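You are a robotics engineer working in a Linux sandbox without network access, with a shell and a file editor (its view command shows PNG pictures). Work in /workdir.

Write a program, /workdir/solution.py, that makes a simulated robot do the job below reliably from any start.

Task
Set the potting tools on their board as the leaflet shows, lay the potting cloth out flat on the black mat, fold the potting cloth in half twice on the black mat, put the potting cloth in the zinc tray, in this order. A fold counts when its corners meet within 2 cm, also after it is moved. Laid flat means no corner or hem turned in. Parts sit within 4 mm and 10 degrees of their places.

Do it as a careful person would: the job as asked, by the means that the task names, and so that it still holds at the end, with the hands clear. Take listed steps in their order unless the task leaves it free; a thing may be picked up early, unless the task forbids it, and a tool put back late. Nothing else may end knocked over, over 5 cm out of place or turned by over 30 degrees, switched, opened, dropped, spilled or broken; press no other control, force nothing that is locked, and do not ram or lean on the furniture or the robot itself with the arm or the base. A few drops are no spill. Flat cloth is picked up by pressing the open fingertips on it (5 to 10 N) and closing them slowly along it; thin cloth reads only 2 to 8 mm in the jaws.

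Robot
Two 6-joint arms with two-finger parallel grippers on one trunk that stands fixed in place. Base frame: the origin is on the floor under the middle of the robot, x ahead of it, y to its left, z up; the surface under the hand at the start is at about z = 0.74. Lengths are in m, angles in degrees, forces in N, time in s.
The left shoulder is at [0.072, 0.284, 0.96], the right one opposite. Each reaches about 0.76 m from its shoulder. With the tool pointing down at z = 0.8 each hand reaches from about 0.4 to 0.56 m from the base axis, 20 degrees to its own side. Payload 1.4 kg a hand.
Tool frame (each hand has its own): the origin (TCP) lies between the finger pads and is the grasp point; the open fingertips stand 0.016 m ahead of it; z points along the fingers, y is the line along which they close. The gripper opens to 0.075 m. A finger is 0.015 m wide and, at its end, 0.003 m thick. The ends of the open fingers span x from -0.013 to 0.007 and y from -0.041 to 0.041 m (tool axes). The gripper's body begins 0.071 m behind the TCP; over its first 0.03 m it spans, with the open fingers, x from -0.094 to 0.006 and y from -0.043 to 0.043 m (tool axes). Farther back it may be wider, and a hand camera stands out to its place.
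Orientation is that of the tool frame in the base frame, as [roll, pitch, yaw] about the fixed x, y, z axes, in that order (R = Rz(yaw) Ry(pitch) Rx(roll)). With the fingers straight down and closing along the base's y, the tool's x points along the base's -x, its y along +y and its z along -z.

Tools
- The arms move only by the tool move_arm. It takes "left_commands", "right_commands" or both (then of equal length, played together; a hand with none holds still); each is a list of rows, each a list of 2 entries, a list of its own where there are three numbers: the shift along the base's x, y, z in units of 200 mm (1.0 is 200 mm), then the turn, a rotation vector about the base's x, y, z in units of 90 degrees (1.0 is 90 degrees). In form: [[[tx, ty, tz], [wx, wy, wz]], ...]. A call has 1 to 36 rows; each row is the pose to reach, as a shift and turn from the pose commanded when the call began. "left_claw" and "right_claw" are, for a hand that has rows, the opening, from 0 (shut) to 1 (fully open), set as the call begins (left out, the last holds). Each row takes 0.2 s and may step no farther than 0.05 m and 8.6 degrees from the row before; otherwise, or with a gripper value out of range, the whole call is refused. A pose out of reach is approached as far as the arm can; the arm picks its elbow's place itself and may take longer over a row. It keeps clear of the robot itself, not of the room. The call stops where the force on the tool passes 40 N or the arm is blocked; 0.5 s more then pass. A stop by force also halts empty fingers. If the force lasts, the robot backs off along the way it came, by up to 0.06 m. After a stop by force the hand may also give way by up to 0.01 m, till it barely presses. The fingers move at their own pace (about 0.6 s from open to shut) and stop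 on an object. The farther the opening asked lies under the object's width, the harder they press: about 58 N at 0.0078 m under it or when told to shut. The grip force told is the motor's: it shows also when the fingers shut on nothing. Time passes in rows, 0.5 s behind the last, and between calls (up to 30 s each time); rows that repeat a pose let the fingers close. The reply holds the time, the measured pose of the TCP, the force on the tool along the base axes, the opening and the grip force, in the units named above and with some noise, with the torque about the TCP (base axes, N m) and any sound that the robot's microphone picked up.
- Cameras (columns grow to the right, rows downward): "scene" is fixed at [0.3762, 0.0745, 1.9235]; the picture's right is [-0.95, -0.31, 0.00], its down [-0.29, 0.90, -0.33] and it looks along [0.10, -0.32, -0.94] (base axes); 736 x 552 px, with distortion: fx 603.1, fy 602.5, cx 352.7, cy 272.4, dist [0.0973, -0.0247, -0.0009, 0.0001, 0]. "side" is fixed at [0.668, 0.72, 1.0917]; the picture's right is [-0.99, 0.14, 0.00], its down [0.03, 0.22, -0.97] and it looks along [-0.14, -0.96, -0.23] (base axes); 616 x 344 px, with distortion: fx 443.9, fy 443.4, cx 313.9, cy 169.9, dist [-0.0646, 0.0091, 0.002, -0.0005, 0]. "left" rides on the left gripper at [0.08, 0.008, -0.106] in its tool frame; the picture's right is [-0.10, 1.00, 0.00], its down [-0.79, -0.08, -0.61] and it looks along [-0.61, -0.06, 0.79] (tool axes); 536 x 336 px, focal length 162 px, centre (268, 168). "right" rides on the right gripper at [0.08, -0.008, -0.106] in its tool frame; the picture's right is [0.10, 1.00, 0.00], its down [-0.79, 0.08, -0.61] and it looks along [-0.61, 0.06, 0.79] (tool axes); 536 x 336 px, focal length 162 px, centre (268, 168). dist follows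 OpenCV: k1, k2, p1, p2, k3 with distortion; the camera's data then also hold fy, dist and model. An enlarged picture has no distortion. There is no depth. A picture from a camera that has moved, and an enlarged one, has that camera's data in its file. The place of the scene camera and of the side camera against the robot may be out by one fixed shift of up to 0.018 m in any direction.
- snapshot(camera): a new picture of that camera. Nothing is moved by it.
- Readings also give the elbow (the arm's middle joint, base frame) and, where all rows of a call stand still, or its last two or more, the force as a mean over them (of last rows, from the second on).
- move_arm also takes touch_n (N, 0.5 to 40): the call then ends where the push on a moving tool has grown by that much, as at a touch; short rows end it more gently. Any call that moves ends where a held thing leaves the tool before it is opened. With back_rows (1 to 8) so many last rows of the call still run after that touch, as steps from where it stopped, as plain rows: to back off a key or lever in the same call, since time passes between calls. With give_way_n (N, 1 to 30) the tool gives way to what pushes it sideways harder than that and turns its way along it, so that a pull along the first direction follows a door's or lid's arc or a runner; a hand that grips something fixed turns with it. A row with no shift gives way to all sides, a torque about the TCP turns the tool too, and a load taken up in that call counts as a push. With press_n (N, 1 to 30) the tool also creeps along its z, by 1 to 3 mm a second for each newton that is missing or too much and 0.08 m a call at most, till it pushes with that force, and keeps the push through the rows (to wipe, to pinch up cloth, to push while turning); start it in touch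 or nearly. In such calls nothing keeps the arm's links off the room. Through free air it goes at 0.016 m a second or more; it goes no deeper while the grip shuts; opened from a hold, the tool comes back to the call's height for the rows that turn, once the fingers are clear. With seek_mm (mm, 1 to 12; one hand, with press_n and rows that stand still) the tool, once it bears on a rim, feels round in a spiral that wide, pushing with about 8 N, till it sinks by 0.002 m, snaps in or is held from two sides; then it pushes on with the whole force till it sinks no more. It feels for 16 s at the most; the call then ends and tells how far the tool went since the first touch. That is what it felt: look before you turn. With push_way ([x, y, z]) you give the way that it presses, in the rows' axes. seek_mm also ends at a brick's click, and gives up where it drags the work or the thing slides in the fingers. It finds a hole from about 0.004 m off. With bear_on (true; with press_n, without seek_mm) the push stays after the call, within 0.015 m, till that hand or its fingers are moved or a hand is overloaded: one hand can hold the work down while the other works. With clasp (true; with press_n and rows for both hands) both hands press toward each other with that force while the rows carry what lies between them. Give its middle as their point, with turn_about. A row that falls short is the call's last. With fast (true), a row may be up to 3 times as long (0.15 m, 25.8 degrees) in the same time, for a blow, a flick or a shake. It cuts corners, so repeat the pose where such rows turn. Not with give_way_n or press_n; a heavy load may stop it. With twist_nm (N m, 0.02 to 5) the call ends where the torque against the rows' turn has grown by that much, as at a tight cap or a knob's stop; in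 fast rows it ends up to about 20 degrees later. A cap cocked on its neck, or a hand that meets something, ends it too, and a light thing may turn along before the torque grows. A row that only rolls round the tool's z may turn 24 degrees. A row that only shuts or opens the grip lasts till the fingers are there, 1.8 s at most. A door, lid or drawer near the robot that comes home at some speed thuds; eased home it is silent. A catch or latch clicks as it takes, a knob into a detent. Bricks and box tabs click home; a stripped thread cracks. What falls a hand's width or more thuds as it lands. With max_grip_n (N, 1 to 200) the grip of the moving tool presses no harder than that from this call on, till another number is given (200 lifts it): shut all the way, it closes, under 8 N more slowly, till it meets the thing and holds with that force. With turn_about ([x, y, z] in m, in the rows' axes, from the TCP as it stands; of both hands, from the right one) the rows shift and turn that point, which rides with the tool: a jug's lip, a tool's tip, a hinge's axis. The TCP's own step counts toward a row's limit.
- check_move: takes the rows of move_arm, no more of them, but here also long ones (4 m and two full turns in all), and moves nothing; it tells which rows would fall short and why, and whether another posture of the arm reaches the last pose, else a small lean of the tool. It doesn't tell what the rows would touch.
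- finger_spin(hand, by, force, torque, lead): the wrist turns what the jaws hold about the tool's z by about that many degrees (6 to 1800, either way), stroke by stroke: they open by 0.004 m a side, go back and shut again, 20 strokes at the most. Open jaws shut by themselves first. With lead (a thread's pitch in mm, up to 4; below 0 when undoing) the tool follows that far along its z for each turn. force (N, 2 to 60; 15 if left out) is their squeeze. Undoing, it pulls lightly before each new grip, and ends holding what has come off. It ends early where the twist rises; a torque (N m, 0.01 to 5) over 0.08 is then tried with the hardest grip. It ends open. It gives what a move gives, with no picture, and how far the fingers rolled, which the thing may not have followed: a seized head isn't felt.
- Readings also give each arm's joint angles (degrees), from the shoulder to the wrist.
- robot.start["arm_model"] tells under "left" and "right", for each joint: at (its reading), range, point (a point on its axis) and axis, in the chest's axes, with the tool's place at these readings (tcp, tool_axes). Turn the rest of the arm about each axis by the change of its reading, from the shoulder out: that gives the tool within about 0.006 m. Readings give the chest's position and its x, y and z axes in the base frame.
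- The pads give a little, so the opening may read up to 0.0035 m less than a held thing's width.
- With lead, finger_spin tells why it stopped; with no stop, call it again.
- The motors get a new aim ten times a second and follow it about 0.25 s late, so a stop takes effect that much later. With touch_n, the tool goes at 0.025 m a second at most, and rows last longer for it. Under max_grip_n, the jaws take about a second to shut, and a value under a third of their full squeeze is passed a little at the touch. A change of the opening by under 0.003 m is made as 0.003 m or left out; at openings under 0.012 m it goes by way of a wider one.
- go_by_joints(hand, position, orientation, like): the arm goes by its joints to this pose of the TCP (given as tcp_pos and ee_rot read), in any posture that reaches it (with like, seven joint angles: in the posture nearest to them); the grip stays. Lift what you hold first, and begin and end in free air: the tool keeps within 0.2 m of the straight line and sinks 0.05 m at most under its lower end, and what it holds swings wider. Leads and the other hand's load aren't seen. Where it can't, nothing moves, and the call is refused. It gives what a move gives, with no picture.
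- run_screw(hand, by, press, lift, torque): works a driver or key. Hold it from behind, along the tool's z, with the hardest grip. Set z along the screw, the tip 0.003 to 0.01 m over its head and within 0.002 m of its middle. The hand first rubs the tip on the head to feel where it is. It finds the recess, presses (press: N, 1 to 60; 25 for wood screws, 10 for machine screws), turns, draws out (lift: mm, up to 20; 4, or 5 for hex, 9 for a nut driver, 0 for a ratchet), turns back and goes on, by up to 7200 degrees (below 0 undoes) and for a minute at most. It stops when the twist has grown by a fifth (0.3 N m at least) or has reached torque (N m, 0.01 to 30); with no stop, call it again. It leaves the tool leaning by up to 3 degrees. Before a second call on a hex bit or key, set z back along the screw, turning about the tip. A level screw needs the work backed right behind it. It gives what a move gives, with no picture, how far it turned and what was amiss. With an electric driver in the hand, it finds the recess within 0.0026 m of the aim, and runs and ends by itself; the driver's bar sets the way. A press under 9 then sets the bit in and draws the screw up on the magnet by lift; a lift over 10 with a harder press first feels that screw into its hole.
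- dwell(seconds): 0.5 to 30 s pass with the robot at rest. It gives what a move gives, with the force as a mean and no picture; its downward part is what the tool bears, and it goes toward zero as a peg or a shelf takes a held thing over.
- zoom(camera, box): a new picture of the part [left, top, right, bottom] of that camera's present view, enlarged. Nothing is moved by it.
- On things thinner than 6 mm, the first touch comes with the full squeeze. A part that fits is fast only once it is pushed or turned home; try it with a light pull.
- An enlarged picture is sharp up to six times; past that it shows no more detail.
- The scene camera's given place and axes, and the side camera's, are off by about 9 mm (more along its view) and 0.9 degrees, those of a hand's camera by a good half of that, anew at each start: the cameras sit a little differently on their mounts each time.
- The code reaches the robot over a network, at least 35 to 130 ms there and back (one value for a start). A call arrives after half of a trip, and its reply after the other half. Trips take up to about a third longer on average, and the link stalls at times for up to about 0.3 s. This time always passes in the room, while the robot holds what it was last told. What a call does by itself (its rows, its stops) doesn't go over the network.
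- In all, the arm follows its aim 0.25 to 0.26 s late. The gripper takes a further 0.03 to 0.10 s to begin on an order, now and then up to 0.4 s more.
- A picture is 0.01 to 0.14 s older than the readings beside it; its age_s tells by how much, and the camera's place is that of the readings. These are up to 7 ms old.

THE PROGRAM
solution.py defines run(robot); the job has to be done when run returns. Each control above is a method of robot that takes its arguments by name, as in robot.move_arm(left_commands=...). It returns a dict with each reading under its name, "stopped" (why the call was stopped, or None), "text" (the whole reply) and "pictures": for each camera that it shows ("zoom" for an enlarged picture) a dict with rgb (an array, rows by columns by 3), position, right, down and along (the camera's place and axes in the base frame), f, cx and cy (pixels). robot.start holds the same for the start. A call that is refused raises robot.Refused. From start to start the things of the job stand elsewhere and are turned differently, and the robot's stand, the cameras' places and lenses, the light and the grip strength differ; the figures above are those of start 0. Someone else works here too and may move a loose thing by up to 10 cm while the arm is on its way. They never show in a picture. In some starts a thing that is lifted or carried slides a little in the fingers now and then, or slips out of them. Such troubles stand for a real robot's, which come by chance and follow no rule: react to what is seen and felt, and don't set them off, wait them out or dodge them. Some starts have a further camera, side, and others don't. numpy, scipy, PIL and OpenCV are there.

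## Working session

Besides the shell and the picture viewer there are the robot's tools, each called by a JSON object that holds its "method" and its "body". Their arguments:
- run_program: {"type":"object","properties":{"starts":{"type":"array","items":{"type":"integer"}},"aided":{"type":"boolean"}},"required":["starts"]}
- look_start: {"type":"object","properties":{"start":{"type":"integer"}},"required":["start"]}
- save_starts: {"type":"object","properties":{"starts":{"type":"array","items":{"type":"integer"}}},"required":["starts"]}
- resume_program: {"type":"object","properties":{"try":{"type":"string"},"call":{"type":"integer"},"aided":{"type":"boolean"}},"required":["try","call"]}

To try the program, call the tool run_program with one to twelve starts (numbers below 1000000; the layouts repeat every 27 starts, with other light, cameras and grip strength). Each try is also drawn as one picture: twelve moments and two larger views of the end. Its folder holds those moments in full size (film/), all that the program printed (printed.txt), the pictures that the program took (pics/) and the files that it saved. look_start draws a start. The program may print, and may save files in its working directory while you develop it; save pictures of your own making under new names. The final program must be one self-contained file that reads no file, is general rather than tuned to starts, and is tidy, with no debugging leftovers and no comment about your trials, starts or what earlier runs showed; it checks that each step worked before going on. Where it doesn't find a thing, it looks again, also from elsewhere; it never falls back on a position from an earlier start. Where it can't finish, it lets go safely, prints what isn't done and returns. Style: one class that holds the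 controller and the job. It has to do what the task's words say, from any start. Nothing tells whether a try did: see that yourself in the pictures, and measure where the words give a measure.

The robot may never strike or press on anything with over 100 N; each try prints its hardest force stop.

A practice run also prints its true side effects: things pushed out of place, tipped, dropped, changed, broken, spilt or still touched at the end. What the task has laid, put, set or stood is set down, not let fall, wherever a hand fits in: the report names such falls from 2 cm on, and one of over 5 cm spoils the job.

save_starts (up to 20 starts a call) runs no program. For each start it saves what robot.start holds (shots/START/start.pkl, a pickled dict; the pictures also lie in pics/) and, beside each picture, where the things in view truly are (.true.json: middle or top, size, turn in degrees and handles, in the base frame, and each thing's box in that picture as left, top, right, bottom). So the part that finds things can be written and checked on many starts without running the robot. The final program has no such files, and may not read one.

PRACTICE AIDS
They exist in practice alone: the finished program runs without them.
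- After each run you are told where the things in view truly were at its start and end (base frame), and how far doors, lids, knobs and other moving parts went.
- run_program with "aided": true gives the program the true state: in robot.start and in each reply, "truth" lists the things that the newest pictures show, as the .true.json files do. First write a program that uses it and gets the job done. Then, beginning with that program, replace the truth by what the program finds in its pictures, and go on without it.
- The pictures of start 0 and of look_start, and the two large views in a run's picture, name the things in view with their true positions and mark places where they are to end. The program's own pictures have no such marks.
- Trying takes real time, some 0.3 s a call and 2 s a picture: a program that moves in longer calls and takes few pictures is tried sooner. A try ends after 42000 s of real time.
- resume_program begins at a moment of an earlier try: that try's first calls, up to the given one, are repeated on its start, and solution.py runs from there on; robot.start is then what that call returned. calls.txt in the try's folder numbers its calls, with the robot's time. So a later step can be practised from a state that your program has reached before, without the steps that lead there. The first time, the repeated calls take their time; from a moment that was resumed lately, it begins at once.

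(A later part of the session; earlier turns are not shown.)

```bash
cd /workdir && cat src/k_items.py && cat t168.py
```

```text
    # ------------------------------------------------------------ finding the potting tools

    def floor_under(self, points):
        inside = [distance_to(solid(T, (*half, 1.0)), points) < 0 for T, half in ((self.board, BOARD_HALF), (self.tray, TRAY_HALF))]
        return np.select(inside, [BOARD_Z, TRAY_Z], MAT_Z - 0.001)

    def hidden_by_items(self, cam, board):
        mask = cam.covered.astype(np.uint8)
        for item in KIT:
            for part in item.parts if item.name in self.poses else ():
                paint_hull(mask, cam, apply(board @ item.seat if item.name in self.seated else self.poses[item.name], part.points))
        return cv2.dilate(mask, np.ones((5, 5), np.uint8))

    def fit_board(self, cam, board, spread=(1e-5, 1e-5, 0.03, 0.01, 0.01, 1e-5), reaches=(6, 3, 2), about=np.eye(4)):
        """Fits the board's pose to a picture; the spread is of its turn and shift about a place on it."""
        hidden = self.hidden_by_items(cam, board)

        def moved(v):
            return nudged(board @ about, v) @ inverse(about)

        fit = fit_outlines(lambda v: [(cam, moved(v), lambda: board_edges(cam, moved(v)), hidden)], spread, reaches, tolerance=1.3)
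        fit.pose = moved(fit.v)
        return fit

    def track_furniture(self, cam, ours=False):
        """Follows the board and the tray in a scene picture; where someone else has put them is their place from then on."""
        before, fit = {"board": self.board, "tray": self.tray}, self.fit_board(cam, self.board)
        if ours or fit.share < 0.75:
            board = find_board(cam, [colour for colour in TAGS if any(name.startswith(colour) for name in self.seated)])[0]
            fit = fit if board is None else max(fit, self.fit_board(cam, board), key=lambda f: f.good * f.share)
        log('   board share %.2f' % fit.share, np.round((fit.pose - self.board)[:2, 3] * 1e3, 1))  # DEV
        self.board = fit.pose
        self.poses.update({item.name: self.board @ item.seat for item in KIT if item.name in self.seated})
        self.tray = find_tray(cam, self.tray)[0]
        if norm(self.tray - before["tray"]) > 0.003: log('   tray moved', np.round((self.tray - before["tray"])[:2, 3] * 1e3, 1))  # DEV
        for name, T in before.items():
            shift = (getattr(self, name) - T)[:3, 3]
            self.homes[name] = shifted(self.homes.get(name, T), shift * (norm(shift) > 0.035 and not ours))
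        self.choose_parking()

    def map_ground(self, cam):
        """Maps how far each place round the mat lies from anything but bare mat or table, and boxes the heaped cloth."""
        grid = box_grid(self.mat[:2, 3], (0.6, 0.6), 0.01, MAT_Z)
        pixels = project(cam, grid).reshape(121, 121, 2)
        on_mat = (distance_to(solid(self.mat, (*MAT_HALF + 0.01, 1.0)), grid) < 0).reshape(121, 121)
        bare = np.maximum(sample(likeness(cam, "mat+zinc"), pixels) * on_mat, sample(likeness(cam, "table"), pixels)) > 0.4
        free = [distance_to(s, grid + 0.008 * UP) > 0.004 for parts in self.item_solids().values() for s in parts]
        free += [self.floor_under(grid) < MAT_Z, apply(inverse(self.table_frame()), grid)[:, 0] < 0.27]
        bare = ndimage.binary_closing(bare) & np.all(free, 0).reshape(121, 121)
        self.ground = NS(origin=grid[0, :2], room=ndimage.distance_transform_edt(bare) * 0.01)
        view, self.heap = self.look_at_cloth(), []
        if view is not None:
            middle, size, angle = cv2.minAreaRect(view.outline.astype(np.float32))
            self.heap = [solid(flat_pose(*middle, MAT_Z, math.radians(angle)), (*np.maximum(np.array(size) / 2 - inset, 0), height), 0.04)
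                         for inset, height in ((0.04, 0.04), (0.07, 0.075))]

    def search_area(self, middle, camera):
        """An enlarged picture round a place, without the look-alikes on leaflet and tags, and the places in it."""
        places = box_grid(middle, (0.2, 0.2), 0.004)
        places[:, 2] = self.floor_under(places)
        cam = self.zoom_on(camera, box_corners([*middle, TABLE_Z + 0.06], [0.21, 0.21, 0.06]))
        mask, leaflet = cam.covered.astype(np.uint8), self.furniture()["leaflet"][0]
        paint_hull(mask, cam, apply(leaflet.T, box_corners([0, 0, 0], leaflet.half * [0.3, 0.9, 0.8])))
        for y in TAGS.values():
            paint_hull(mask, cam, apply(self.board, box_corners([TAG_X, y, 0], [*TAG_HALF + 0.002, 0])))
        rim = np.min([distance_to(s, places) for s in self.furniture()["tray"]], 0)
        return cover(cam, mask), places[(np.abs(apply(inverse(self.table_frame()), places)[:, 0] - 0.1) < 0.35) & (rim > 0.013)]

    def locate(self, item, areas, camera="scene"):
        """Seeks an item where it last was, else all over the table; areas holds the pictures taken so far."""
        def area(middle):
            key = tuple(middle[:2].round(3))
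            areas[key] = areas.get(key) or self.search_area(middle[:2], camera)
            return areas[key]

        seen = item.name in self.poses and stands(self.poses[item.name])
        known = self.poses.pop(item.name, pose(self.first_seen.get("squeeze bottle", self.tray)[:3, :3], self.tray[:3, 3]))
        first = {TRAY_Z: self.tray, BOARD_Z: self.board}.get(float(self.floor_under(known[:3, 3])), known)[:3, 3]
        best = seek_item(area(first)[0], item, box_grid(known[:2, 3], (0.008, 0.008), 0.004, known[2, 3] - item.rest), known) if seen else None
        if best and (best.quality < .6 or norm((best.pose - known)[:3, 3]) > .004): log('   stay', item.name, '%.2f' % best.quality, np.round((best.pose - known)[:3, 3] * 1e3), round(math.degrees(wrap(heading(best.pose[:, 0]) - heading(known[:, 0])))), dev_miss(self, item, best.pose))  # DEV
        if best is None or best.quality < (0.3 + 0.2 * item.upright if item.name in self.seated else 1.0 if item.name in self.handled else 0.47):
            tiles = apply(self.table_frame(), box_grid((0.1, 0), (0.15, 0.72), 0.33))
            pixels, size = self.pixels_of(camera, tiles)
            tiles = tiles[(np.abs(pixels / size - 0.5) < 0.65).all(1)]
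            taken = [s for name, parts in self.item_solids().items() for s in parts if name in areas["found"] | self.seated]
            taken += [solid(P, (0, 0, 1), 0.02) for name, P in self.decoys if name == item.name]
            for middle in [first, *sorted(tiles, key=lambda p: norm(p - known[:3, 3]))]:
                cam, places = area(middle)
                places = places[np.min([distance_to(s, places) for s in taken] + [np.ones(len(places))], 0) > 0.006]
                best = better(best, seek_item(cam, item, places, known))
                if item.upright and item.name in self.handled:
                    best = better(best, seek_item(cam, item, places, known, toppled=True))
                log('   seek', item.name, best and '%.2f %s' % (best.quality, stands(best.pose)), dev_miss(self, item, best and best.pose)); dev_area(self, cam, item, places, best)  # DEV
                if best and best.quality > 0.56:
                    break
            if best is None or best.quality < 0.42:
                self.decoys = [d for d in self.decoys if d[0] != item.name]
                return
        if item.upright and stands(best.pose) and item.name in self.first_seen:
            best.pose = flat_pose(*best.pose[:3, 3], heading(known[:, 0]))
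        self.poses[item.name] = best.pose
        self.first_seen.setdefault(item.name, best.pose)
        areas["found"].add(item.name)

    def look_around(self, item):
        """Seeks an item that the scene camera does not show with the cameras of the hands."""
        for hand in self.lookouts():
            self.locate(item, {"found": set(self.poses)}, hand)
            if item.name in self.poses:
                break
        self.park()

    def review(self, items=KIT):
        """Looks over the whole table: board, tray, free ground, and which items are in their seats."""
        self.park()
        cam = self.picture("scene")
        self.track_furniture(cam)
        areas = {"found": set()}
        for item in sorted(items, key=lambda item: {"grey": 0, "pale": 2}.get(item.parts[0].colour, 1)):
            if item.name not in self.poses or shown(cam, apply(self.poses[item.name], item.parts[0].points)) > 0.7:
                self.locate(item, areas)
            shift, twist = pose_change(self.board @ item.seat, self.poses.get(item.name, self.tray))
            if norm(shift) < (0.01 if item.name in self.seated else 0.003) and norm(twist) < 0.14 and item.name not in self.rolls:
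                self.seated.add(item.name)
                self.poses[item.name] = self.board @ item.seat
            else:
                self.seated.discard(item.name)
        self.map_ground(cam)

    def look_at_item(self, hand, item, P):
        """An item's pose as a hand's camera sees it near where it is expected, or None; and the picture."""
        for reach, least in ((0.005, 0.34), (0.014, 0.24)):
            cam = self.zoom_on(hand, apply(P, item.bulk)[:, None] + box_corners([0, 0, 0], 3 * reach + 0.003))
            fit = spot_item(cam, item, P, [0.004, 0.004, 0.002 if item.upright and stands(P) else 9 * reach, reach, reach, 0.002])
            log('   look', hand, '%.2f %.2f' % (fit.quality, fit.share), np.round((fit.pose - P)[:3, 3] * 1e3, 1), dev_miss(self, item, fit.pose)); dev_pic(self, 'look', cam, item, fit.pose)  # DEV
            if fit.quality > (0.45 if item.parts[0].colour == "pale" else least):
                return nudged(P, fit.v * [0, 0, 1, 1, 1, 1]), cam
        return None, cam

    def check_roll(self, hand, item, P, cam):
        """Notes by how many eighths the tool in a picture lies rolled over; in doubt the hand looks from both sides as well."""
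        if item.upright or not item.blade.parts or item.name not in self.handled:
            return self.rolls.pop(item.name, None)
        scores, here = roll_scores(cam, item, P), self.where(hand)
        if self.rolls.pop(item.name, None) is not None or scores[1:7].max() > 0.97 * scores[0]:
            views = np.array([P @ rolled(angle) @ inverse(P) @ here for angle in (0.55, -0.55)])
            for T in views[self.pose_quality(hand, views, item.opening)[1] > 0.01]:
                self.follow({hand: [T]}, 0.03, still=3)
                seen, cam = self.look_at_item(hand, item, P)
                scores += 0.0 if seen is None else roll_scores(cam, item, seen)
                self.follow({hand: [here]}, 0.03, still=0)
            if scores.max() > 1.18 * scores[0]:
                self.rolls[item.name] = item.eighths[scores.argmax()]
            log('   roll', self.rolls.get(item.name), np.round(scores * 100), dev_miss(self, item, P))  # DEV
        return None

    def look_in_hand(self, hand, item, grasp):
        """The tool's pose in the frame of the item that it holds, which may have slid in the fingers."""
        T = self.where(hand)
        P, closing = T @ inverse(grasp), unit(T[:3, 1] * [1, 1, 0])
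        cam = develop(self.zoom_on(hand, apply(P, item.bulk)[:, None] + box_corners([0, 0, 0], 0.014)), self.gains[hand])
        axes = np.array([np.cross(closing, UP), closing, UP]).T
        near, far = (spot_item(cam, squashed(item, grasp[:3, 1], self.gap(hand)), P, [0.005, tilt, 0.008, slide, 0.0007, drop], axes)
                     for tilt, slide, drop in ((0.07, 0.003, 0.005), (0.25, 0.009, 0.009)))
        fit = far if far.quality > near.quality + 0.08 else near
        if fit is far: log('   wider %.2f %.2f' % (near.quality, far.quality))  # DEV
        log('   in hand %.2f %.2f' % (fit.quality, fit.share), np.round(pose_change(P, fit.pose) @ axes * [[1e3], [57.3]], 1).tolist(), dev_miss(self, item, fit.pose)); dev_pic(self, 'held', cam, item, fit.pose)  # DEV
        self.poses[item.name] = fit.pose if fit.quality > 0.36 else P
        return inverse(self.poses[item.name]) @ T

    def look_at_seat(self, hand, item):
        """The pose of an item's seat as a hand's camera sees it, or None if the board is not where it was."""
        cam = self.picture(hand)
        fit = self.fit_board(cam, self.board, [0.008, 0.008, 0.015, 0.005, 0.005, 0.003], (10, 6, 3, 2), item.seat)
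        log('   seat %.2f %d' % (fit.share, fit.good), np.round(fit.v * np.repeat([57.3, 1e3], 3), 1), 'sd', np.round(np.sqrt(np.diag(fit.covariance))[3:] * 1e3, 1)); dev_pic(self, 'board', cam, item, fit.pose)  # DEV
        return fit.pose @ item.seat if fit.share > 0.45 else None

    def check_seat(self, hand, item, least):
        """Counts an item as seated if a hand's camera shows it in its seat at least this clearly."""
        seat = self.look_at_seat(hand, item)
        if seat is None:
            return
        cam = self.zoom_on(hand, apply(seat, item.bulk)[:, None] + box_corners([0, 0, 0], 0.015))
        fit = spot_item(cam, item, seat, [0.02, 0.02, 0.002 if item.upright else 0.03, 0.004, 0.004, 0.0015])
        miss = pose_change(seat, fit.pose)
        log('   sits %.2f %.2f' % (fit.quality, fit.share), np.round(miss @ seat[:3, :3] * [[1e3], [57.3]], 1).tolist(), dev_seat(self, item)); dev_pic(self, 'sits', cam, item, fit.pose)  # DEV
        if item.upright and fit.quality > least:
            self.handled.discard(item.name)
        if fit.quality < least or norm(miss[0, :2]) > (0.0048 if item.upright else 0.0038) or miss[0, 2] > 0.004 or norm(miss[1]) > 0.12:
            return
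        self.check_roll(hand, item, fit.pose, cam)
        if item.name not in self.rolls:
            self.seated.add(item.name)

    # ------------------------------------------------------------ planning a tool's way

    def eased(self, hand, T, most=0.42):
        """Tool poses that lean outward, about the TCP, as little as brings them well within reach."""
        out = T[:, :3, 3] - SHOULDER[hand]
        axes = np.cross(out, UP) / np.linalg.norm(out[:, :2], axis=1, keepdims=True)
        options = np.tile(T, (5, 1, 1, 1))
        for option, lean in zip(options, np.linspace(0, most, 5)):
            option[:, :3, :3] = Rotation.from_rotvec(lean * axes).as_matrix() @ T[:, :3, :3]
        ease = np.minimum(self.angles_for(hand, options)[1], 0.2) - 0.02 * np.arange(5)[:, None]
        return options[ease.argmax(0), np.arange(len(T))]

    def hover_over(self, hand, T):
        """Where a hand waits before it goes down to tool poses."""
        return self.eased(hand, (pose(p=0.05 * UP) @ T @ STAND_OFF).reshape(-1, 4, 4)).reshape(T.shape)

    def access_cost(self, hand, item, places, grasps):
        """What it costs a hand to come to an item and to leave it, for item poses that stand on one level."""
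        T, floor = places @ grasps, self.floor_under(places[0, :3, 3])
        lifted = self.eased(hand, pose(p=0.04 * UP) @ T, item.sway)
        stations = np.concatenate([T, T @ blend(np.eye(4), STAND_OFF, 0.5), T @ STAND_OFF, self.hover_over(hand, T), lifted])
        slack, room = self.pose_quality(hand, stations, item.opening, (item.name, "table", OTHER[hand], "board" * int(floor == BOARD_Z)))
< truncated lines 218-289 >
...= self.relay_places(item, righting)
        usual = next(other for other in KIT if other.name == item.name)
        tipped, onward = S @ righting, usual.grasps
        gives = {h: self.best_tilts(h, usual, seat, onward, 90) for h in HANDS}
        if turning and len(S):
            gives = {h: self.best_places(h, item, S[::5] @ NEARLY_RAISED, ground[::5], item.raising) for h in HANDS}
            S, onward = tipped, item.raising
        moves = []

        def least():
            return min([m.cost for m in moves] + [50])

        def consider(hand, k, target, cost, final):
            if cost < least():
                way, more = self.plan_lift(hand, item, takes[hand][1][k], target, grasps[k])
                moves.append(NS(hand=hand, grasp=grasps[k], start=takes[hand][1][k], target=target, way=way, final=final, cost=cost + more))

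        for hand, (cost, _) in takes.items() if stands(P) and not roll and item is usual else ():
            more, ends = gives[hand] if holder is None else self.best_tilts(hand, item, seat, grasps, 90)
            for k in np.argsort(cost + more)[:8]:
                consider(hand, k, ends[k], (cost + more)[k], True)
        for first, second in [(a, b) for a in takes for b in HANDS if len(S) and takes[a][0].min() + gives[b][0].min() + relay_cost < least()]:
            i, a = self.easiest_grasps(first, tipped, grasps, *takes[first][::-1])
            k, b = self.easiest_grasps(second, S, onward, *gives[second][::-1])
            order = np.argsort(a + b + ground)
            order = order[np.sort(np.unique(S[order, :2, 3].round(3), axis=0, return_index=True)[1])][:60]
            cost = (relay_cost + ground[order] + takes[first][0][i[order]] + gives[second][0][k[order]]
                    + self.access_cost(first, item, tipped[order], grasps[i[order]]) + self.access_cost(second, usual, S[order], onward[k[order]]))
            for c, n in sorted(zip(cost, order))[:6]:
                if c < least():
                    consider(first, i[n], tipped[n], c + self.plan_lift(second, item, S[n], gives[second][1][k[n]], onward[k[n]])[1], False)
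        if least() >= 50 and not (stands(P) or turning):
            return self.plan_move(item, holder, grasp, relay_cost, True)
        return min((m for m in moves if m.cost < 50), key=lambda m: m.cost, default=None)

    # ------------------------------------------------------------ moving a tool

    def holds(self, hand, item):
        return max(item.width - 0.011, 0.001) < self.gap(hand) < item.width + 0.005

    def lose_item(self, hand, item, T):
        """Opens the hand and draws it back from a tool pose; how the item lies is no longer known."""
        P = self.poses[item.name]
        self.poses[item.name] = flat_pose(*P[:2, 3], float(self.floor_under(P[:3, 3])) + item.rest, heading(P[:, 0]))
        if not item.upright:
            self.rolls[item.name] = 0
        self.work_jaws([hand], item.opening)
        self.follow({hand: [T @ STAND_OFF, self.hover_over(hand, T)]}, 0.03, still=0)

    def feel_floor(self, hand, item, T):
        """Touches the ground beside a flat item; gives the tool pose put right in height, or None if a finger stands on something."""
        P = self.poses[item.name]
        clear = item.rest - item.depth if self.floor_under(P[:3, 3]) < P[2, 3] - 0.006 else 0.0005
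        for depth in (clear + 0.007, clear + 0.014):
            self.follow({hand: [shifted(T, -depth * UP)]}, 0.006, free=False)
            sunk = T[2, 3] - self.where(hand)[2, 3]
            if sunk < depth - 0.003:
                break
        log('   floor %.1f of %.1f' % (sunk * 1e3, depth * 1e3), self.reading[hand + '_ft_force'])  # DEV
        return shifted(T, (clear - sunk) * UP) if sunk > clear - 0.008 else None

    def approach_item(self, item, move):
        """Looks at an item from close by; gives the tool pose that grips it, or None."""
        hand, tilt = move.hand, inverse(self.poses[item.name]) @ move.start
        T = move.start @ move.grasp
        self.travel(hand, self.hover_over(hand, T), item.opening, still=0)
        for count in range(3):
            self.follow({hand: [T @ STAND_OFF]}, 0.03, still=3)
            P, cam = self.look_at_item(hand, item, self.poses[item.name])
            if P is None:
                self.decoys.append((item.name, self.poses.pop(item.name)))
                break
            change, self.poses[item.name] = pose_change(self.poses[item.name], P), P
            steady = norm(change[0]) < 0.012 and norm(change[1]) < 0.1
            if not steady and self.access_cost(hand, item, (P @ tilt)[None], move.grasp[None])[0] > 50:
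                break
            T = P @ tilt @ move.grasp
            if steady or count == 2:
                self.check_roll(hand, item, P, cam)
                return T
        self.follow({hand: [self.hover_over(hand, T)]}, 0.03, still=0)
        return None

    def straddle(self, hand, item, goal):
        """Brings the open fingers to rest on either side of an item, rather too deep than too high; tells whether they got there."""
        if self.follow({hand: [goal]}, 0.01):
            return False
        self.settle(hand, goal, 0.002 if item.upright else 0.0012, 2)
        for depth in (0.001, 0.004):
            if not item.upright and self.where(hand)[2, 3] > goal[2, 3] + 0.002:
                log('   too high', np.round(pose_change(goal, self.where(hand))[0] * 1e3, 1), np.round(self.band[hand] / FRICTION_BAND, 1).tolist())  # DEV
                self.follow({hand: [shifted(goal, -depth * UP)]}, 0.003, free=False)
        return norm(pose_change(goal, self.where(hand))[0]) < (0.017 if item.upright else 0.025)

    def pick_item(self, item, move):
        """Grips an item; gives the tool's pose in the item's frame, or None."""
        hand, T = move.hand, self.approach_item(item, move)
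        if T is None:
            return None
        self.handled.add(item.name)
        self.delivered.discard(item.name)
        near = T @ pose(p=-(0.035 if item.upright else 0.02) * UP)
        stopped = self.follow({hand: [near]}, 0.02)
        self.settle(hand, near, 0.0015, 2)
        goal = None if stopped else T if item.upright else self.feel_floor(hand, item, T)
        if goal is not None and self.straddle(hand, item, goal):
            reached = self.where(hand)
            self.work_jaws([hand], 0, 2, max_grip_n=item.force)
            log('   grip', hand, self.gap(hand), np.round(pose_change(goal, reached) @ T[:3, :3] * [[1e3], [57.3]], 1).tolist())  # DEV
            if self.holds(hand, item):
                return move.grasp @ pose(p=(inverse(goal) @ reached)[:3, 3] * [1, 0, 1])
        self.lose_item(hand, item, T)
        return None

    def lower_item(self, hand, item, T):
        """Lowers the held item until it rests; tells whether it came down as far as this tool pose."""
        above = shifted(T, (0.018 if item.upright else 0.012) * UP)
        self.follow({hand: [above]}, 0.015)
        if self.holds(hand, item):
            self.settle(hand, above, 0.0012, 5)
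        if self.holds(hand, item):
            self.follow({hand: [shifted(T, -0.005 * UP)]}, 0.007, free=False, still=2)
        log('   down', np.round(pose_change(T, self.where(hand)) * [[1e3], [57.3]], 1).tolist(), self.reading[hand + '_ft_force'])  # DEV
        left = self.where(hand)[:3, 3] - T[:3, 3]
        if item.upright:
            return left[2] + 0.5 * max(norm(left[:2]) - 0.002, 0) < 0.0055
        return left[2] < 0.007 and norm(left[:2]) < (0.004 if left[2] < 0.0025 else 0.0025)

    def deliver(self, item, move, grasp):
        """Carries the held item where the move takes it and sets it down; gives the move made, or None if the item is lost on the way."""
        hand, ways = move.hand, [(move.way[:1], 0.015, 1), (move.way[1:], 0.04, 4)]
        for attempt in range(9):
            for way, step, still in ways:
                if self.holds(hand, item):
                    self.follow({hand: way}, step, still=still)
            if not self.holds(hand, item):
                break
            grasp, target = self.look_in_hand(hand, item, grasp), move.target
            seat = self.look_at_seat(hand, item) if move.final else self.board @ item.seat
            if seat is not None or attempt == 8:
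                target = target if seat is None else seat @ inverse(self.board @ item.seat) @ target
                if (self.lower_item(hand, item, target @ grasp) or not move.final or attempt == 8) and self.holds(hand, item):
                    self.release(hand, item, target, target @ grasp, move.final)
                    return move
            ways = [([shifted(target @ grasp, 0.025 * UP)], 0.015, 3)]
            if seat is None or attempt % 3 == 2:
                self.poses[item.name] = self.where(hand) @ inverse(grasp)
                self.track_furniture(self.picture("scene"))
                move = self.plan_move(item, hand, grasp) or NS(**{**vars(move), "way": move.way[-1:]})
                ways.append((move.way, 0.03, 4))
        log('   LOST', self.gap(hand))  # DEV
        self.poses[item.name] = self.where(hand) @ inverse(grasp)
        self.lose_item(hand, item, self.where(hand))
        return None

    def release(self, hand, item, target, T, final):
        """Lets the item slide home between the loosened fingers, then opens them and draws them back."""
        if self.rolls.get(item.name):
            T = shifted(T, 0.009 * UP - 0.008 * np.sign(T[2, 1]) * unit(T[:3, 1] * [1, 1, 0]))
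            self.follow({hand: [T]}, 0.005, claws={hand: 0.045}, free=False)
        else:
            for gap in (item.width + 0.001, item.opening)[item.upright:]:
                self.work_jaws([hand], gap)
        self.poses[item.name] = flat_pose(*target[:3, 3], heading(target[:, 0])) if stands(target) else target
        self.follow({hand: [T @ pose(p=-0.02 * UP)]}, 0.01, still=0)
        self.follow({hand: [T @ STAND_OFF]}, 0.025, still=3 * final)
        if final:
            self.delivered.add(item.name)
            self.check_seat(hand, item, 0.55 if item.parts[0].colour == "tan" else 0.36)
        elif item.name in self.rolls:
            self.rolls[item.name] = 0
        self.follow({hand: [self.hover_over(hand, T)]}, 0.03, still=0)

    def inspect_seat(self, item):
        """Looks from close by whether an item that the scene camera does not show in its seat is there."""
        seat, elsewhere = self.board @ item.seat, self.poses.pop(item.name, None)
        options = {h: self.best_tilts(h, item, seat, item.grasps, 90) for h in HANDS}
        hand = min(HANDS, key=lambda h: options[h][0].min())
        T, self.poses[item.name] = (options[hand][1] @ item.grasps)[options[hand][0].argmin()], seat
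        self.travel(hand, self.hover_over(hand, T), item.opening, still=0)
        self.follow({hand: [T @ STAND_OFF]}, 0.03, still=3)
        self.check_seat(hand, item, 0.36 if elsewhere is None else 0.55)
        self.follow({hand: [self.hover_over(hand, T)]}, 0.03, still=0)
        log('   INSPECTED', item.name, item.name in self.seated)  # DEV
        if item.name in self.seated:
            self.inspected.add(item.name)
        elif elsewhere is None:
            del self.poses[item.name]
        else:
            self.poses[item.name] = elsewhere

    def choose_hold(self, item, relay_cost):
        """An item as it is held for its next move, and that move or None."""
        for held in [item] + [NS(**{**vars(item), **hold}) for hold in item.other_holds]:
            move = self.plan_move(held, relay_cost=relay_cost)
            if move:
                return held, move
        return item, None

    def bring_item(self, item, tried):
        """Brings an item into its seat, by way of places on the table where no one grasp serves from end to end."""
        for relays in range(6 * (item.name in self.poses)):
            held, move = self.choose_hold(item, 2.0 + 2 * relays)
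            log('MOVE', item.name, move and dev_move(move), 't %.0f' % self.reading['clock'], '' if held is item else held.grasps[3][0, 3])  # DEV
            if move is None:
                if tried:
                    self.draw_near(item)
                break
            self.park([OTHER[move.hand]])
            roll, grasp = self.rolls.get(item.name), self.pick_item(held, move)
            if grasp is not None and (roll or item.name in self.rolls):
                self.poses[item.name] = self.where(move.hand) @ inverse(grasp)
                move = self.plan_move(held, move.hand, grasp) or move
            move = None if grasp is None else self.deliver(held, move, grasp)
            if move is None or move.final or not stands(move.start):
                break
        log('=====', item.name, item.name in self.seated, dev_seat(self, item))  # DEV

    def at_seat(self, item):
        return item.name in self.poses and norm((self.poses[item.name] - self.board @ item.seat)[:3, 3]) < 0.01

    def set_tools(self):
        """Seats the items in the order of the leaflet's steps; tells whether the last look finds all of them at their seats."""
        tries = {item.name: 0 for item in KIT}
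        while True:
            self.review([item for item in KIT if tries[item.name] < 7 and item.name not in self.inspected])
            waiting = [item for item in KIT if item.name not in self.seated and tries[item.name] < 7]
            if not waiting:
                return all(map(self.at_seat, KIT))
            item = min(waiting, key=lambda item: (item.step + 2 * max(tries[item.name] - 4, 0), tries[item.name]))
            tries[item.name] += 1
            if item.name in self.delivered and not self.at_seat(item):
                self.inspect_seat(item)
            if item.name not in self.poses and tries[item.name] % 3 == 0:
                self.look_around(item)
            if item.name not in self.seated:
                self.bring_item(item, tries[item.name] > 1)
exec(open('dev.py').read())
def pl(f):
    d=pickle.load(open(f,'rb'));c=d['cam'];c['rgb']=cv2.imdecode(c['rgb'],1);h,w=c['rgb'].shape[:2];c['covered']=np.unpackbits(c['covered'])[:h*w].reshape(h,w)
    return d,cam_from(c,d['gains']['scene'])
if __name__=='__main__':
    seen=set()
    for f in sorted(glob.glob('runs/092_start205/p_*area*')):
        d=pickle.load(open(f,'rb'));k=(d['item'],tuple(d['P'][:3,3].round(2)))
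        if k not in seen: seen.add(k);print(f[-14:],k,stands(d['P']))
    d,c=pl('runs/092_start205/p_000_area.pkl');G=d['gains']['scene'];print(G,c.T)
    z=load('runs/092_start205/pics/058_zoom.png');z.T=c.T;develop(z,G)
    u=project(z,np.array([[.264,-.551,.79]]))[0].astype(int);print(u)
    a=lambda im:cv2.resize(im[max(u[1]-70,0):u[1]+70,max(u[0]-70,0):u[0]+70],(420,420),interpolation=cv2.INTER_NEAREST)
    save('tmp/m.png',np.hstack([cv2.resize(z.rgb,(500,420)),a(z.rgb),a(np.dstack([likeness(z,'tan')*255]*3))]))
    for dx in range(-30,40,6): print(dx,z.rgb[u[1],u[0]+dx],z.tones[u[1],u[0]+dx])
```

```bash
cd /workdir && cat dev.py | head -80; grep -n "spool" runs/092_start205/dev.txt | head -60; ls runs/092_start205 | head -50; ls shots | wc -l; ls shots | tr '\n' ' '; grep -n '"tan\|tan"\|+tan' src/*.py
```

```text
import json,glob,sys,os,pickle
from PIL import Image
_src=''.join(open(f).read() for f in sorted(glob.glob('/workdir/src/[a-y]_*.py')));open('/workdir/tmp/_all.py','w').write(_src);exec(compile(_src,'/workdir/tmp/_all.py','exec'))
from tr import *
from tools_m import montage
np.set_printoptions(precision=4,suppress=True,linewidth=160)
def load(png):
    d=json.load(open(png[:-4]+'.json')); d['rgb']=np.array(Image.open(png).convert('RGB')); return camera_of(d)
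def save(name,im): Image.fromarray(np.asarray(im).astype(np.uint8)).save(name)
def ortho(cam,T,x0,x1,y0,y1,res):
    xs=np.arange(x0,x1,res)+res/2; ys=np.arange(y1,y0,-res)-res/2
    X,Y=np.meshgrid(xs,ys); return sample(cam.rgb,project(cam,apply(T,np.stack([X,Y,0*X],-1))))

def last(n=1):
    d=sorted(glob.glob('/workdir/runs/*'));k=sorted(set(os.path.basename(x)[:3] for x in d))[-n]
    return [x for x in d if os.path.basename(x).startswith(k)]
def cam_from(d,gain=None):
    c=NS(**d);develop(c,colour_gain(c.rgb) if gain is None else gain)
    return cover(c,d['covered']) if 'covered' in d else c
def dots(im,px,col=(0,255,255),r=0):
    for u in np.reshape(px,(-1,2)): cv2.circle(im,tuple(np.clip(np.round(u),-9999,9999).astype(int).tolist()),r,col,-1)
def draw_view(rgb,v,truth=None,text=True):
    im=np.ascontiguousarray(rgb[::-1]);H=im.shape[0]
    def px(p): q=(np.asarray(p)[:2]-v.origin)/PLAN_STEP;return int(q[0]),int(H-1-q[1])
    for c in v.corners:
        col=(0,255,0) if c.own>.5 else (255,128,0) if c.own>.1 else (0,128,255)
        for s in c.sides: cv2.line(im,px(c.tip),px(c.tip+.03*s),col,1)
        if text: cv2.putText(im,'%.1f s%.2f %d%d a%d'%(c.own,c.stripes,*c.insets,np.degrees(c.angle)),px(c.tip+[-.05,.006]),0,.42,col if c.own>.1 else (120,220,255),1)
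    if truth is not None:
        for k,p in enumerate(truth): cv2.circle(im,px(p),3,(255,0,255),-1)
    return im

def on_plane(cam, pixels, z):
    d = rays(cam, pixels)
    return cam.T[:3, 3] + d * ((z - cam.T[2, 3]) / d[..., 2])[..., None]



def rays(cam, pixels):
    seen = (np.asarray(pixels, float) - cam.c) / cam.f
    n = seen
    if cam.dist.any():
        for _ in range(8):
            n = n + seen - distortion(cam, n)
    return lift_to(n, 1.0) @ cam.T[:3, :3].T


6:   seek twine spool 0.11 True 
7:   seek twine spool 0.24 True 
8:   seek twine spool 0.29 True 
9:   seek twine spool 0.29 True 
10:   seek twine spool 0.29 True 
11:   seek twine spool 0.37 True 
12:   seek twine spool 0.37 True 
13:   seek twine spool 0.37 True 
14:   seek twine spool 0.37 True 
15:   seek twine spool 0.37 True 
16:   seek twine spool 0.37 True 
47:   seek twine spool 0.37 True 
48:   seek twine spool 0.37 True 
49:   seek twine spool 0.37 True 
50:   seek twine spool 0.37 True 
51:   seek twine spool 0.37 True 
52:   seek twine spool 0.42 True 
53:   seek twine spool 0.42 True 
54:   seek twine spool 0.42 True 
55:   seek twine spool 0.42 True 
56:   seek twine spool 0.42 True 
57:   seek twine spool 0.42 True 
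77:   seek twine spool 0.14 True 
78:   seek twine spool 0.30 True 
79:   seek twine spool 0.31 True 
80:   seek twine spool 0.31 True 
81:   seek twine spool 0.31 True 
82:   seek twine spool 0.38 True 
83:   seek twine spool 0.38 True 
84:   seek twine spool 0.38 True 
85:   seek twine spool 0.38 True 
86:   seek twine spool 0.38 True 
87:   seek twine spool 0.38 True 
118:   seek twine spool 0.35 True 
119:   seek twine spool 0.35 True 
120:   seek twine spool 0.35 True 
121:   seek twine spool 0.35 True 
122:   seek twine spool 0.35 True 
123:   seek twine spool 0.47 True 
124:   seek twine spool 0.47 True 
125:   seek twine spool 0.47 True 
126:   seek twine spool 0.47 True 
127:   seek twine spool 0.47 True 
128:   seek twine spool 0.47 True 
145:MOVE twine spool None t 258 
146:===== twine spool False 
149:   stay twine spool 0.46 [0. 0. 0.] 0 
150:   seek twine spool 0.46 True 
151:   seek twine spool 0.46 True 
152:   seek twine spool 0.46 True 
153:   seek twine spool 0.46 True 
154:   seek twine spool 0.46 True 
155:   seek twine spool 0.46 True 
156:   seek twine spool 0.46 True 
157:   seek twine spool 0.46 True 
158:   seek twine spool 0.46 True 
159:   seek twine spool 0.46 True 
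160:   seek twine spool 0.46 True 
178:   stay twine spool 0.44 [ 0.  0. -0.] 0 
179:   seek twine spool 0.44 True 
calls.txt
dev.txt
film
film.png
p_000_area.pkl
p_001_area.pkl
p_002_area.pkl
p_003_area.pkl
p_004_area.pkl
p_005_area.pkl
p_006_area.pkl
p_007_area.pkl
p_008_area.pkl
p_009_area.pkl
p_010_area.pkl
p_011_area.pkl
p_012_area.pkl
p_013_area.pkl
p_014_area.pkl
p_015_area.pkl
p_016_area.pkl
p_017_area.pkl
p_018_area.pkl
p_019_area.pkl
p_020_area.pkl
p_021_area.pkl
p_022_area.pkl
p_023_area.pkl
p_024_area.pkl
p_025_area.pkl
p_026_area.pkl
p_027_area.pkl
p_028_area.pkl
p_029_area.pkl
p_030_area.pkl
p_031_area.pkl
p_032_area.pkl
p_033_area.pkl
p_034_area.pkl
p_035_area.pkl
p_036_area.pkl
p_037_area.pkl
p_038_area.pkl
p_039_area.pkl
p_040_area.pkl
p_041_area.pkl
p_042_area.pkl
p_043_area.pkl
p_044_area.pkl
p_045_area.pkl
60
0 1 10 11 12 13 14 15 16 17 18 19 2 20 21 22 23 24 25 26 27 28 29 3 30 31 32 33 34 35 36 37 38 39 4 40 41 42 43 44 45 46 47 48 49 5 50 51 52 53 54 55 56 57 58 59 6 7 8 9 src/b_vision.py:21:    "tan": ((0.11, 0.42), (-0.75, -0.24), (3.0, 9.0), 0.06),
src/f_items.py:122:        ("tan", lathed([(45, 19), (50, 19)])), ("tan", lathed([(5, 17.7), (45, 17.7)])), ("tan", lathed([(0, 19), (5, 19)]))],
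src/f_items.py:129:    hand_tool("blue brush", 5, [BRISTLES, flat_head([(39, 8), (62, 8)], 6)], [BRISTLES], head_colour="wood+tan", neck=0.016),
src/k_items.py:457:            self.check_seat(hand, item, 0.55 if item.parts[0].colour == "tan" else 0.36)
```

```bash
cd /workdir && cat src/m_room.py | head -150; cat src/r_job.py; grep -n "def dev_area" -A12 *.py src/*.py | head -40
```

```text
    # ------------------------------------------------------------ making room on the mat

    def intrusion(self, T, half):
        """How far the board or the tray, at this pose, reaches onto the mat from its side."""
        P = apply(inverse(self.table_frame()) @ T, box_outline((0, 0), half, 0.005)[0])
        return MAT_HALF[1] - (np.sign(P[:, 1].mean()) * P[np.abs(P[:, 0]) < MAT_HALF[0] - 0.01, 1]).min(initial=1)

    def off_table(self, T, half):
        """How far the board or the tray, at this pose, is from standing safely on the table, in sight and clear of the leaflet."""
        x, y, _ = apply(inverse(self.table_frame()), T[:3, 3])
        outline, scene = apply(T, box_outline((0, 0), half, 0.02)[0]), moved_camera(self.scene, self.scene_pose)
        leaflet = distance_to(self.furniture()["leaflet"][0], outline).min()
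        return max(0.0, -0.15 - x, abs(y) - 0.6, 0.01 - leaflet) + 0.1 * max(0.85 - in_view(scene, project(scene, outline)).mean(), 0)

    def haul(self, hand, start, by):
        """Moves the tool on against a load, with the motors leading by as much as the joints trail; tells whether it got there."""
        lead, count = np.zeros(6), math.ceil(norm(by) / 0.012)
        for s in np.minimum(np.arange(1, count + 4) / count, 1):
            goal = shifted(start, s * np.asarray(by))
            q = self.angles_for(hand, goal)[0]
            stopped, miss = self.play({hand: [q + lead]}), norm(pose_change(self.where(hand), goal)[0])
            if stopped or miss > 0.04 or (s == 1 and miss < 0.003):
                break
            lead += 0.7 * (q - self.motor_angles(hand) - self.errors[hand][6:12] * self.sense[hand])
        log('   haul', hand, np.round(np.asarray(by) * 1e3), 'miss %.1f' % (miss * 1e3), np.degrees(lead).round(1), self.reading[hand + '_ft_force'])  # DEV
        return miss < 0.006

    def plan_shove(self, by, aside=0.0):
        """How shut fingers push the board by a shift, along a line through its middle or a little aside of that."""
        way, best = unit(by), NS(cost=math.inf, by=by)
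        local = way @ self.board[:3, :2]
        k = np.argmax(np.abs(local) / BOARD_HALF)
        normal, depth = self.board[:3, k] * np.sign(local[k]), BOARD_HALF[k] / abs(local[k])
        if abs(local[k]) < 0.88 or abs(aside - depth * local[1 - k]) > BOARD_HALF[1 - k] - 0.025:
            return best
        point, balls = lift_to(self.board[:3, 3] - depth * way + aside * self.board[:3, 1 - k], MAT_Z + 0.006), hand_balls(0.0)
        for hand in HANDS:
            T = tip_poses(turn(heading(point - SHOULDER[hand]) * UP) @ STANCES, point)
            T = T[T[:, 2, 2] < -0.55]
            centres = placed(T, balls[:, :3]) - point
            ahead = np.where(centres[..., 2] + point[2] < BOARD_Z + 0.4 * balls[:, 3], centres @ normal + balls[:, 3], -1)
            contact = centres[np.arange(len(T)), ahead.argmax(1)] + balls[ahead.argmax(1), 3:] * normal
            T[:, :2, 3] -= (contact + SHOVE_RUN * way)[:, :2]
            slack, room = self.pose_quality(hand, np.concatenate([T, pose(p=0.06 * UP) @ T, pose(p=SHOVE_RUN * way) @ T]), 0.0,
                                            ("table", "board", "heap", OTHER[hand]))
            slack = np.minimum(slack.reshape(3, -1).min(0), self.angles_for(hand, pose(p=by + 0.02 * way) @ T)[1])
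            room = room.reshape(3, -1).min(0)
            cost = (1 + T[:, 2, 2] + 40 * ahead.max(1) + 4 * np.maximum(0.25 - slack, 0) + 60 * np.maximum(0.03 - room, 0)
                    + 3 * (1 - abs(local[k])) + 60 * abs(aside) + 50 * ((slack < 0.04) | (room < 0.012)))
            if cost.min() < best.cost:
                best = NS(cost=float(cost.min()), hand=hand, pose=T[cost.argmin()], by=by, act=self.shove)
        return best

    def shove(self, plan):
        hand = plan.hand
        self.travel(hand, shifted(plan.pose, 0.07 * UP), 0.0, still=3)
        fit = self.fit_board(self.picture("scene"), self.board)
        log('   shove', hand, np.round(plan.by * 1e3), 'cost %.1f' % plan.cost, 'lean %.0f' % np.degrees(np.arccos(-plan.pose[2, 2])), 'share %.2f' % fit.share, fit.good)  # DEV
        if fit.share > 0.5 and not self.follow({hand: [plan.pose]}, 0.015):
            self.haul(hand, plan.pose, plan.by + SHOVE_RUN * unit(plan.by))
            self.regain_aim(hand)
        back = shifted(self.where(hand), -0.012 * unit(plan.by))
        self.follow({hand: [back, shifted(back, 0.07 * UP)]}, 0.02, still=0)
        self.park()
        self.track_furniture(self.picture("scene"), ours=True)

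    def tug(self, hand, T, by, width, lift):
        """Grips a rim or a rib of about this width at a tool pose, lifts it a little and draws it by a shift."""
        if not self.follow({hand: [T]}, 0.012, free=bool(lift)):
            self.settle(hand, T, 0.002, 2)
            self.work_jaws([hand], 0, 2, max_grip_n=45)
            log('   rim', self.gap(hand), np.round((self.where(hand) - T)[:3, 3] * 1e3, 1))  # DEV
            if 0.25 * width < self.gap(hand) < width + 0.004:
                start = self.where(hand)
                if lift:
                    self.haul(hand, start, lift * UP)
                self.haul(hand, shifted(start, lift * UP), by)
                self.follow({hand: [shifted(self.where(hand), -lift * UP)]}, 0.005, free=False)
        self.work_jaws([hand], RIM_GAP)
        self.follow({hand: self.eased(hand, np.array([shifted(self.where(hand), z * UP) for z in (0.025, 0.07)]))}, 0.025, still=0)

    def plan_pull(self, by):
        """How a hand takes the empty board by the rib between its first two slots and draws it, slots first, by a shift."""
        T = tip_poses(np.array([hand_axes(heading(self.board[:, 0]), lean) for lean in np.radians(np.arange(20, 47, 2))]), apply(self.board, RIB))
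        plans = []
        for hand in HANDS:
            slack, room = np.reshape(self.pose_quality(hand, np.concatenate([T, pose(p=by) @ T]), RIM_GAP, ("board", OTHER[hand])), (2, 2, -1)).min(1)
            cost = 1 + T[:, 2, 2] + 4 * np.maximum(0.3 - slack, 0) + 50 * ((slack < 0.04) | (room < 0.008))
            plans.append(NS(cost=float(cost.min()), hand=hand, pose=T[cost.argmin()], by=by, act=self.pull))
        return min(plans, key=lambda plan: plan.cost)

    def pull(self, plan):
        hand, neighbour = plan.hand, KIT[4]
        self.travel(hand, self.hover_over(hand, plan.pose), RIM_GAP, still=0)
        self.follow({hand: [plan.pose @ STAND_OFF]}, 0.03, still=3)
        seat = self.look_at_seat(hand, neighbour)
        log('   pull', hand, np.round(plan.by * 1e3), 'cost %.1f' % plan.cost, 'lean %.0f' % np.degrees(np.arccos(-plan.pose[2, 2])))  # DEV
        if seat is not None:
            self.tug(hand, seat @ inverse(self.board @ neighbour.seat) @ plan.pose, plan.by, RIB_WIDTH, 0.0)
        self.park()
        self.track_furniture(self.picture("scene"), ours=True)

    def plan_board_return(self):
        """The easiest push that brings the board back to about where it stood."""
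        back = self.strayed("board")
        ends = [0.028 * np.r_[direction(heading(back) + a), 0] for a in np.radians(np.arange(105, 256, 25))]
        for asides in ((0.0,), (0.0, 0.025, -0.025)):
            plan = min((self.plan_shove(back + end, aside) for end in ends for aside in asides), key=lambda p: p.cost + 5 * norm(p.by))
            if plan.cost < 2:
                break
        return plan

    def plan_board_aside(self):
        """The best move of the empty board off the mat and within reach: a short one, or one that can be undone when it is full."""
        board, poses, options = self.board, self.poses, []

        def out_of_reach(T):
            seats = np.array([(T @ item.seat)[:3, 3] for item in KIT])
            reach = np.linalg.norm((seats - SHOULDER["left"])[:, :2], axis=1) - [0.62 if item.upright else 0.65 for item in KIT]
            return max(*reach, 0.08 - distance_to(solid(pose(p=PLATFORM[0]), PLATFORM[1] + UP), seats).min(), 0)

        def unfit(T):
            return 30 * max(self.intrusion(T, BOARD_HALF) - 0.015, 0) + 100 * self.off_table(T, BOARD_HALF) + 60 * out_of_reach(T)

        def undoable(T):
            """Once off the mat, the board comes back only as far as the mat's edge."""
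            home, away = (apply(inverse(self.table_frame()), P[:3, 3]) for P in (self.homes["board"], T))
            rest = MAT_HALF[1] + BOARD_HALF[0] - home[1]
            return self.intrusion(T, BOARD_HALF) > 0.008 or (cramped > 0.02 and (rest < 0 or math.hypot(rest, away[0] - home[0]) < STRAY + 0.003))

        cramped = out_of_reach(board)
        ways = [(heading(self.table_frame()[:, 1]) + a, self.plan_shove) for a in np.radians(np.arange(-60, 61, 7.5))]
        if cramped > 0.045:
            ways += [(heading(-board[:, 0]) + a, self.plan_pull) for a in (-0.2, 0.0, 0.2)]
        for (way, planner), length in itertools.product(ways, np.arange(0.018, 0.16, 0.0075)):
            by = length * np.r_[direction(way), 0]
            far = norm((shifted(board, by) - self.homes["board"])[:2, 3]) > STRAY
            if not far or undoable(shifted(board, by)):
                options.append((unfit(shifted(board, by)) + 4 * length + 3 * np.abs(by @ board[:3, :2]).min() + 0.3 * far, far, by, planner))
        for _, far, by, planner in sorted((o for o in options if o[0] < unfit(board) - 0.2), key=lambda o: o[0]):
            plan = planner(by)
            if plan.cost < 50 and far:
                self.board = shifted(board, by + 0.01 * unit(by))
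                self.poses = {item.name: self.board @ item.seat for item in KIT}
                plan.cost += 50 * (self.plan_board_return().cost > (49 if planner == self.plan_pull else 1.9))
                self.board, self.poses = board, poses
            if plan.cost < 50:
                return plan
        return None

    # ------------------------------------------------------------ the job

    def take_bearings(self):
        """Finds mat, board and tray, with the arms farther back if they hide them, and measures the arms against them; tells whether it could."""
        for parking, least in zip(PARKINGS[[0, 2, 3, 2, 0]], (0.75, 0.7, 0.6, 0.4, 0.4)):
            self.parking = dict.fromkeys(HANDS, parking)
            self.park()
            if self.survey(self.picture("scene"), least):
                self.parking = dict.fromkeys(HANDS, PARKED)
                self.park()
                self.calibrate()
                self.review()
                return True
        return False

    def fill_board(self):
        self.clear_board()
        return self.set_tools()

    def put_cloth_away(self):
        """Lays the cloth out, folds it twice and puts it in the tray; it begins anew where a step has not worked."""
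        self.clear_tray()
        dev_stage(self, 'items')  # DEV
        for slip in (0.0115, 0.013, 0.014, 0.015, 0.016):
            closed = self.fold_once()
            creases = None if closed is None else self.fold_again(closed)
            if creases is not None and self.stow_cloth(creases, slip):
                return True
        return False

    def leave_off(self):
        """Sets down what the hands hold, opens them and takes them clear."""
        self.put_down()
        for hand in HANDS:
            if self.reading[hand + "_grip_force"] > 3 and self.gap(hand) > 0.03:
                self.carry({hand: [lift_to(self.tip(hand), MAT_Z + 0.035)]}, free=False)
                self.let_go([hand], FULL_GAP)
        self.park()

    def attempt(self, step):
        """Takes a step and tells whether it worked; after a refused call or a picture that makes no sense it is begun anew."""
        for count in range(3):
            try:
                if count:
                    self.leave_off()
                return step()
            except (self.robot.Refused, ValueError, IndexError, cv2.error) as trouble:
                print("Interrupted:", trouble)
                log('INTERRUPTED', traceback.format_exc()[-900:])  # DEV
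        return False

    def perform(self):
        """Takes the steps in their order until one fails; gives those that are not done."""
        steps = {"finding mat, board and tray": self.take_bearings, "setting the tools on their board": self.fill_board,
                 "laying out and folding the cloth and putting it in the tray": self.put_cloth_away}
        undone = list(itertools.dropwhile(lambda name: self.attempt(steps[name]), steps))
        if self.homes and not self.attempt(self.return_furniture):
            undone.append("putting board and tray back in their places")
        self.attempt(self.leave_off)
        return undone
solution.py:3609:def dev_area(j,cam,it,places,best):
solution.py-3610-    if it.name in j.handled and best: k=getattr(j,'keep',0);j.keep=1;dev_pic(j,'area',cam,it,best.pose);j.keep=k
solution.py-3611-import traceback
solution.py-3612-VIEWS=[]
solution.py-3613-def tcloth(j): return j.robot.truth.get('potting cloth') if hasattr(j.robot,'truth') else None
solution.py-3614-def keepv(j,v,tag,**more):
solution.py-3615-    k='%03d_%s'%(len(VIEWS),tag);VIEWS.append(k)
solution.py-3616-    pickle.dump(dict(origin=v.origin,tones=v.tones.astype(np.float16),unk=np.packbits(v.unk),rgb=cv2.imencode('.png',v.rgb)[1],truth=tcloth(j),mat=j.mat,tmat=getattr(j.robot,'truth',{}).get('black mat'),scene=j.scene_pose,**more),open('v_%s.pkl'%k,'wb'));return k
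solution.py-3617-def tshort(j):
solution.py-3618-    t=tcloth(j)
solution.py-3619-    if not t: return ''
solution.py-3620-    C=np.array(t['own_corners']);return 'open %.2f tshort %s z %s'%(t['lies_open'],np.round(376-np.linalg.norm(C-np.roll(C,1,0),axis=1)*1e3).astype(int).tolist(),np.round(C[:,2]*1e3-742).astype(int).tolist())
solution.py-3621-def dev_smooth(j,v,s,astray):
```

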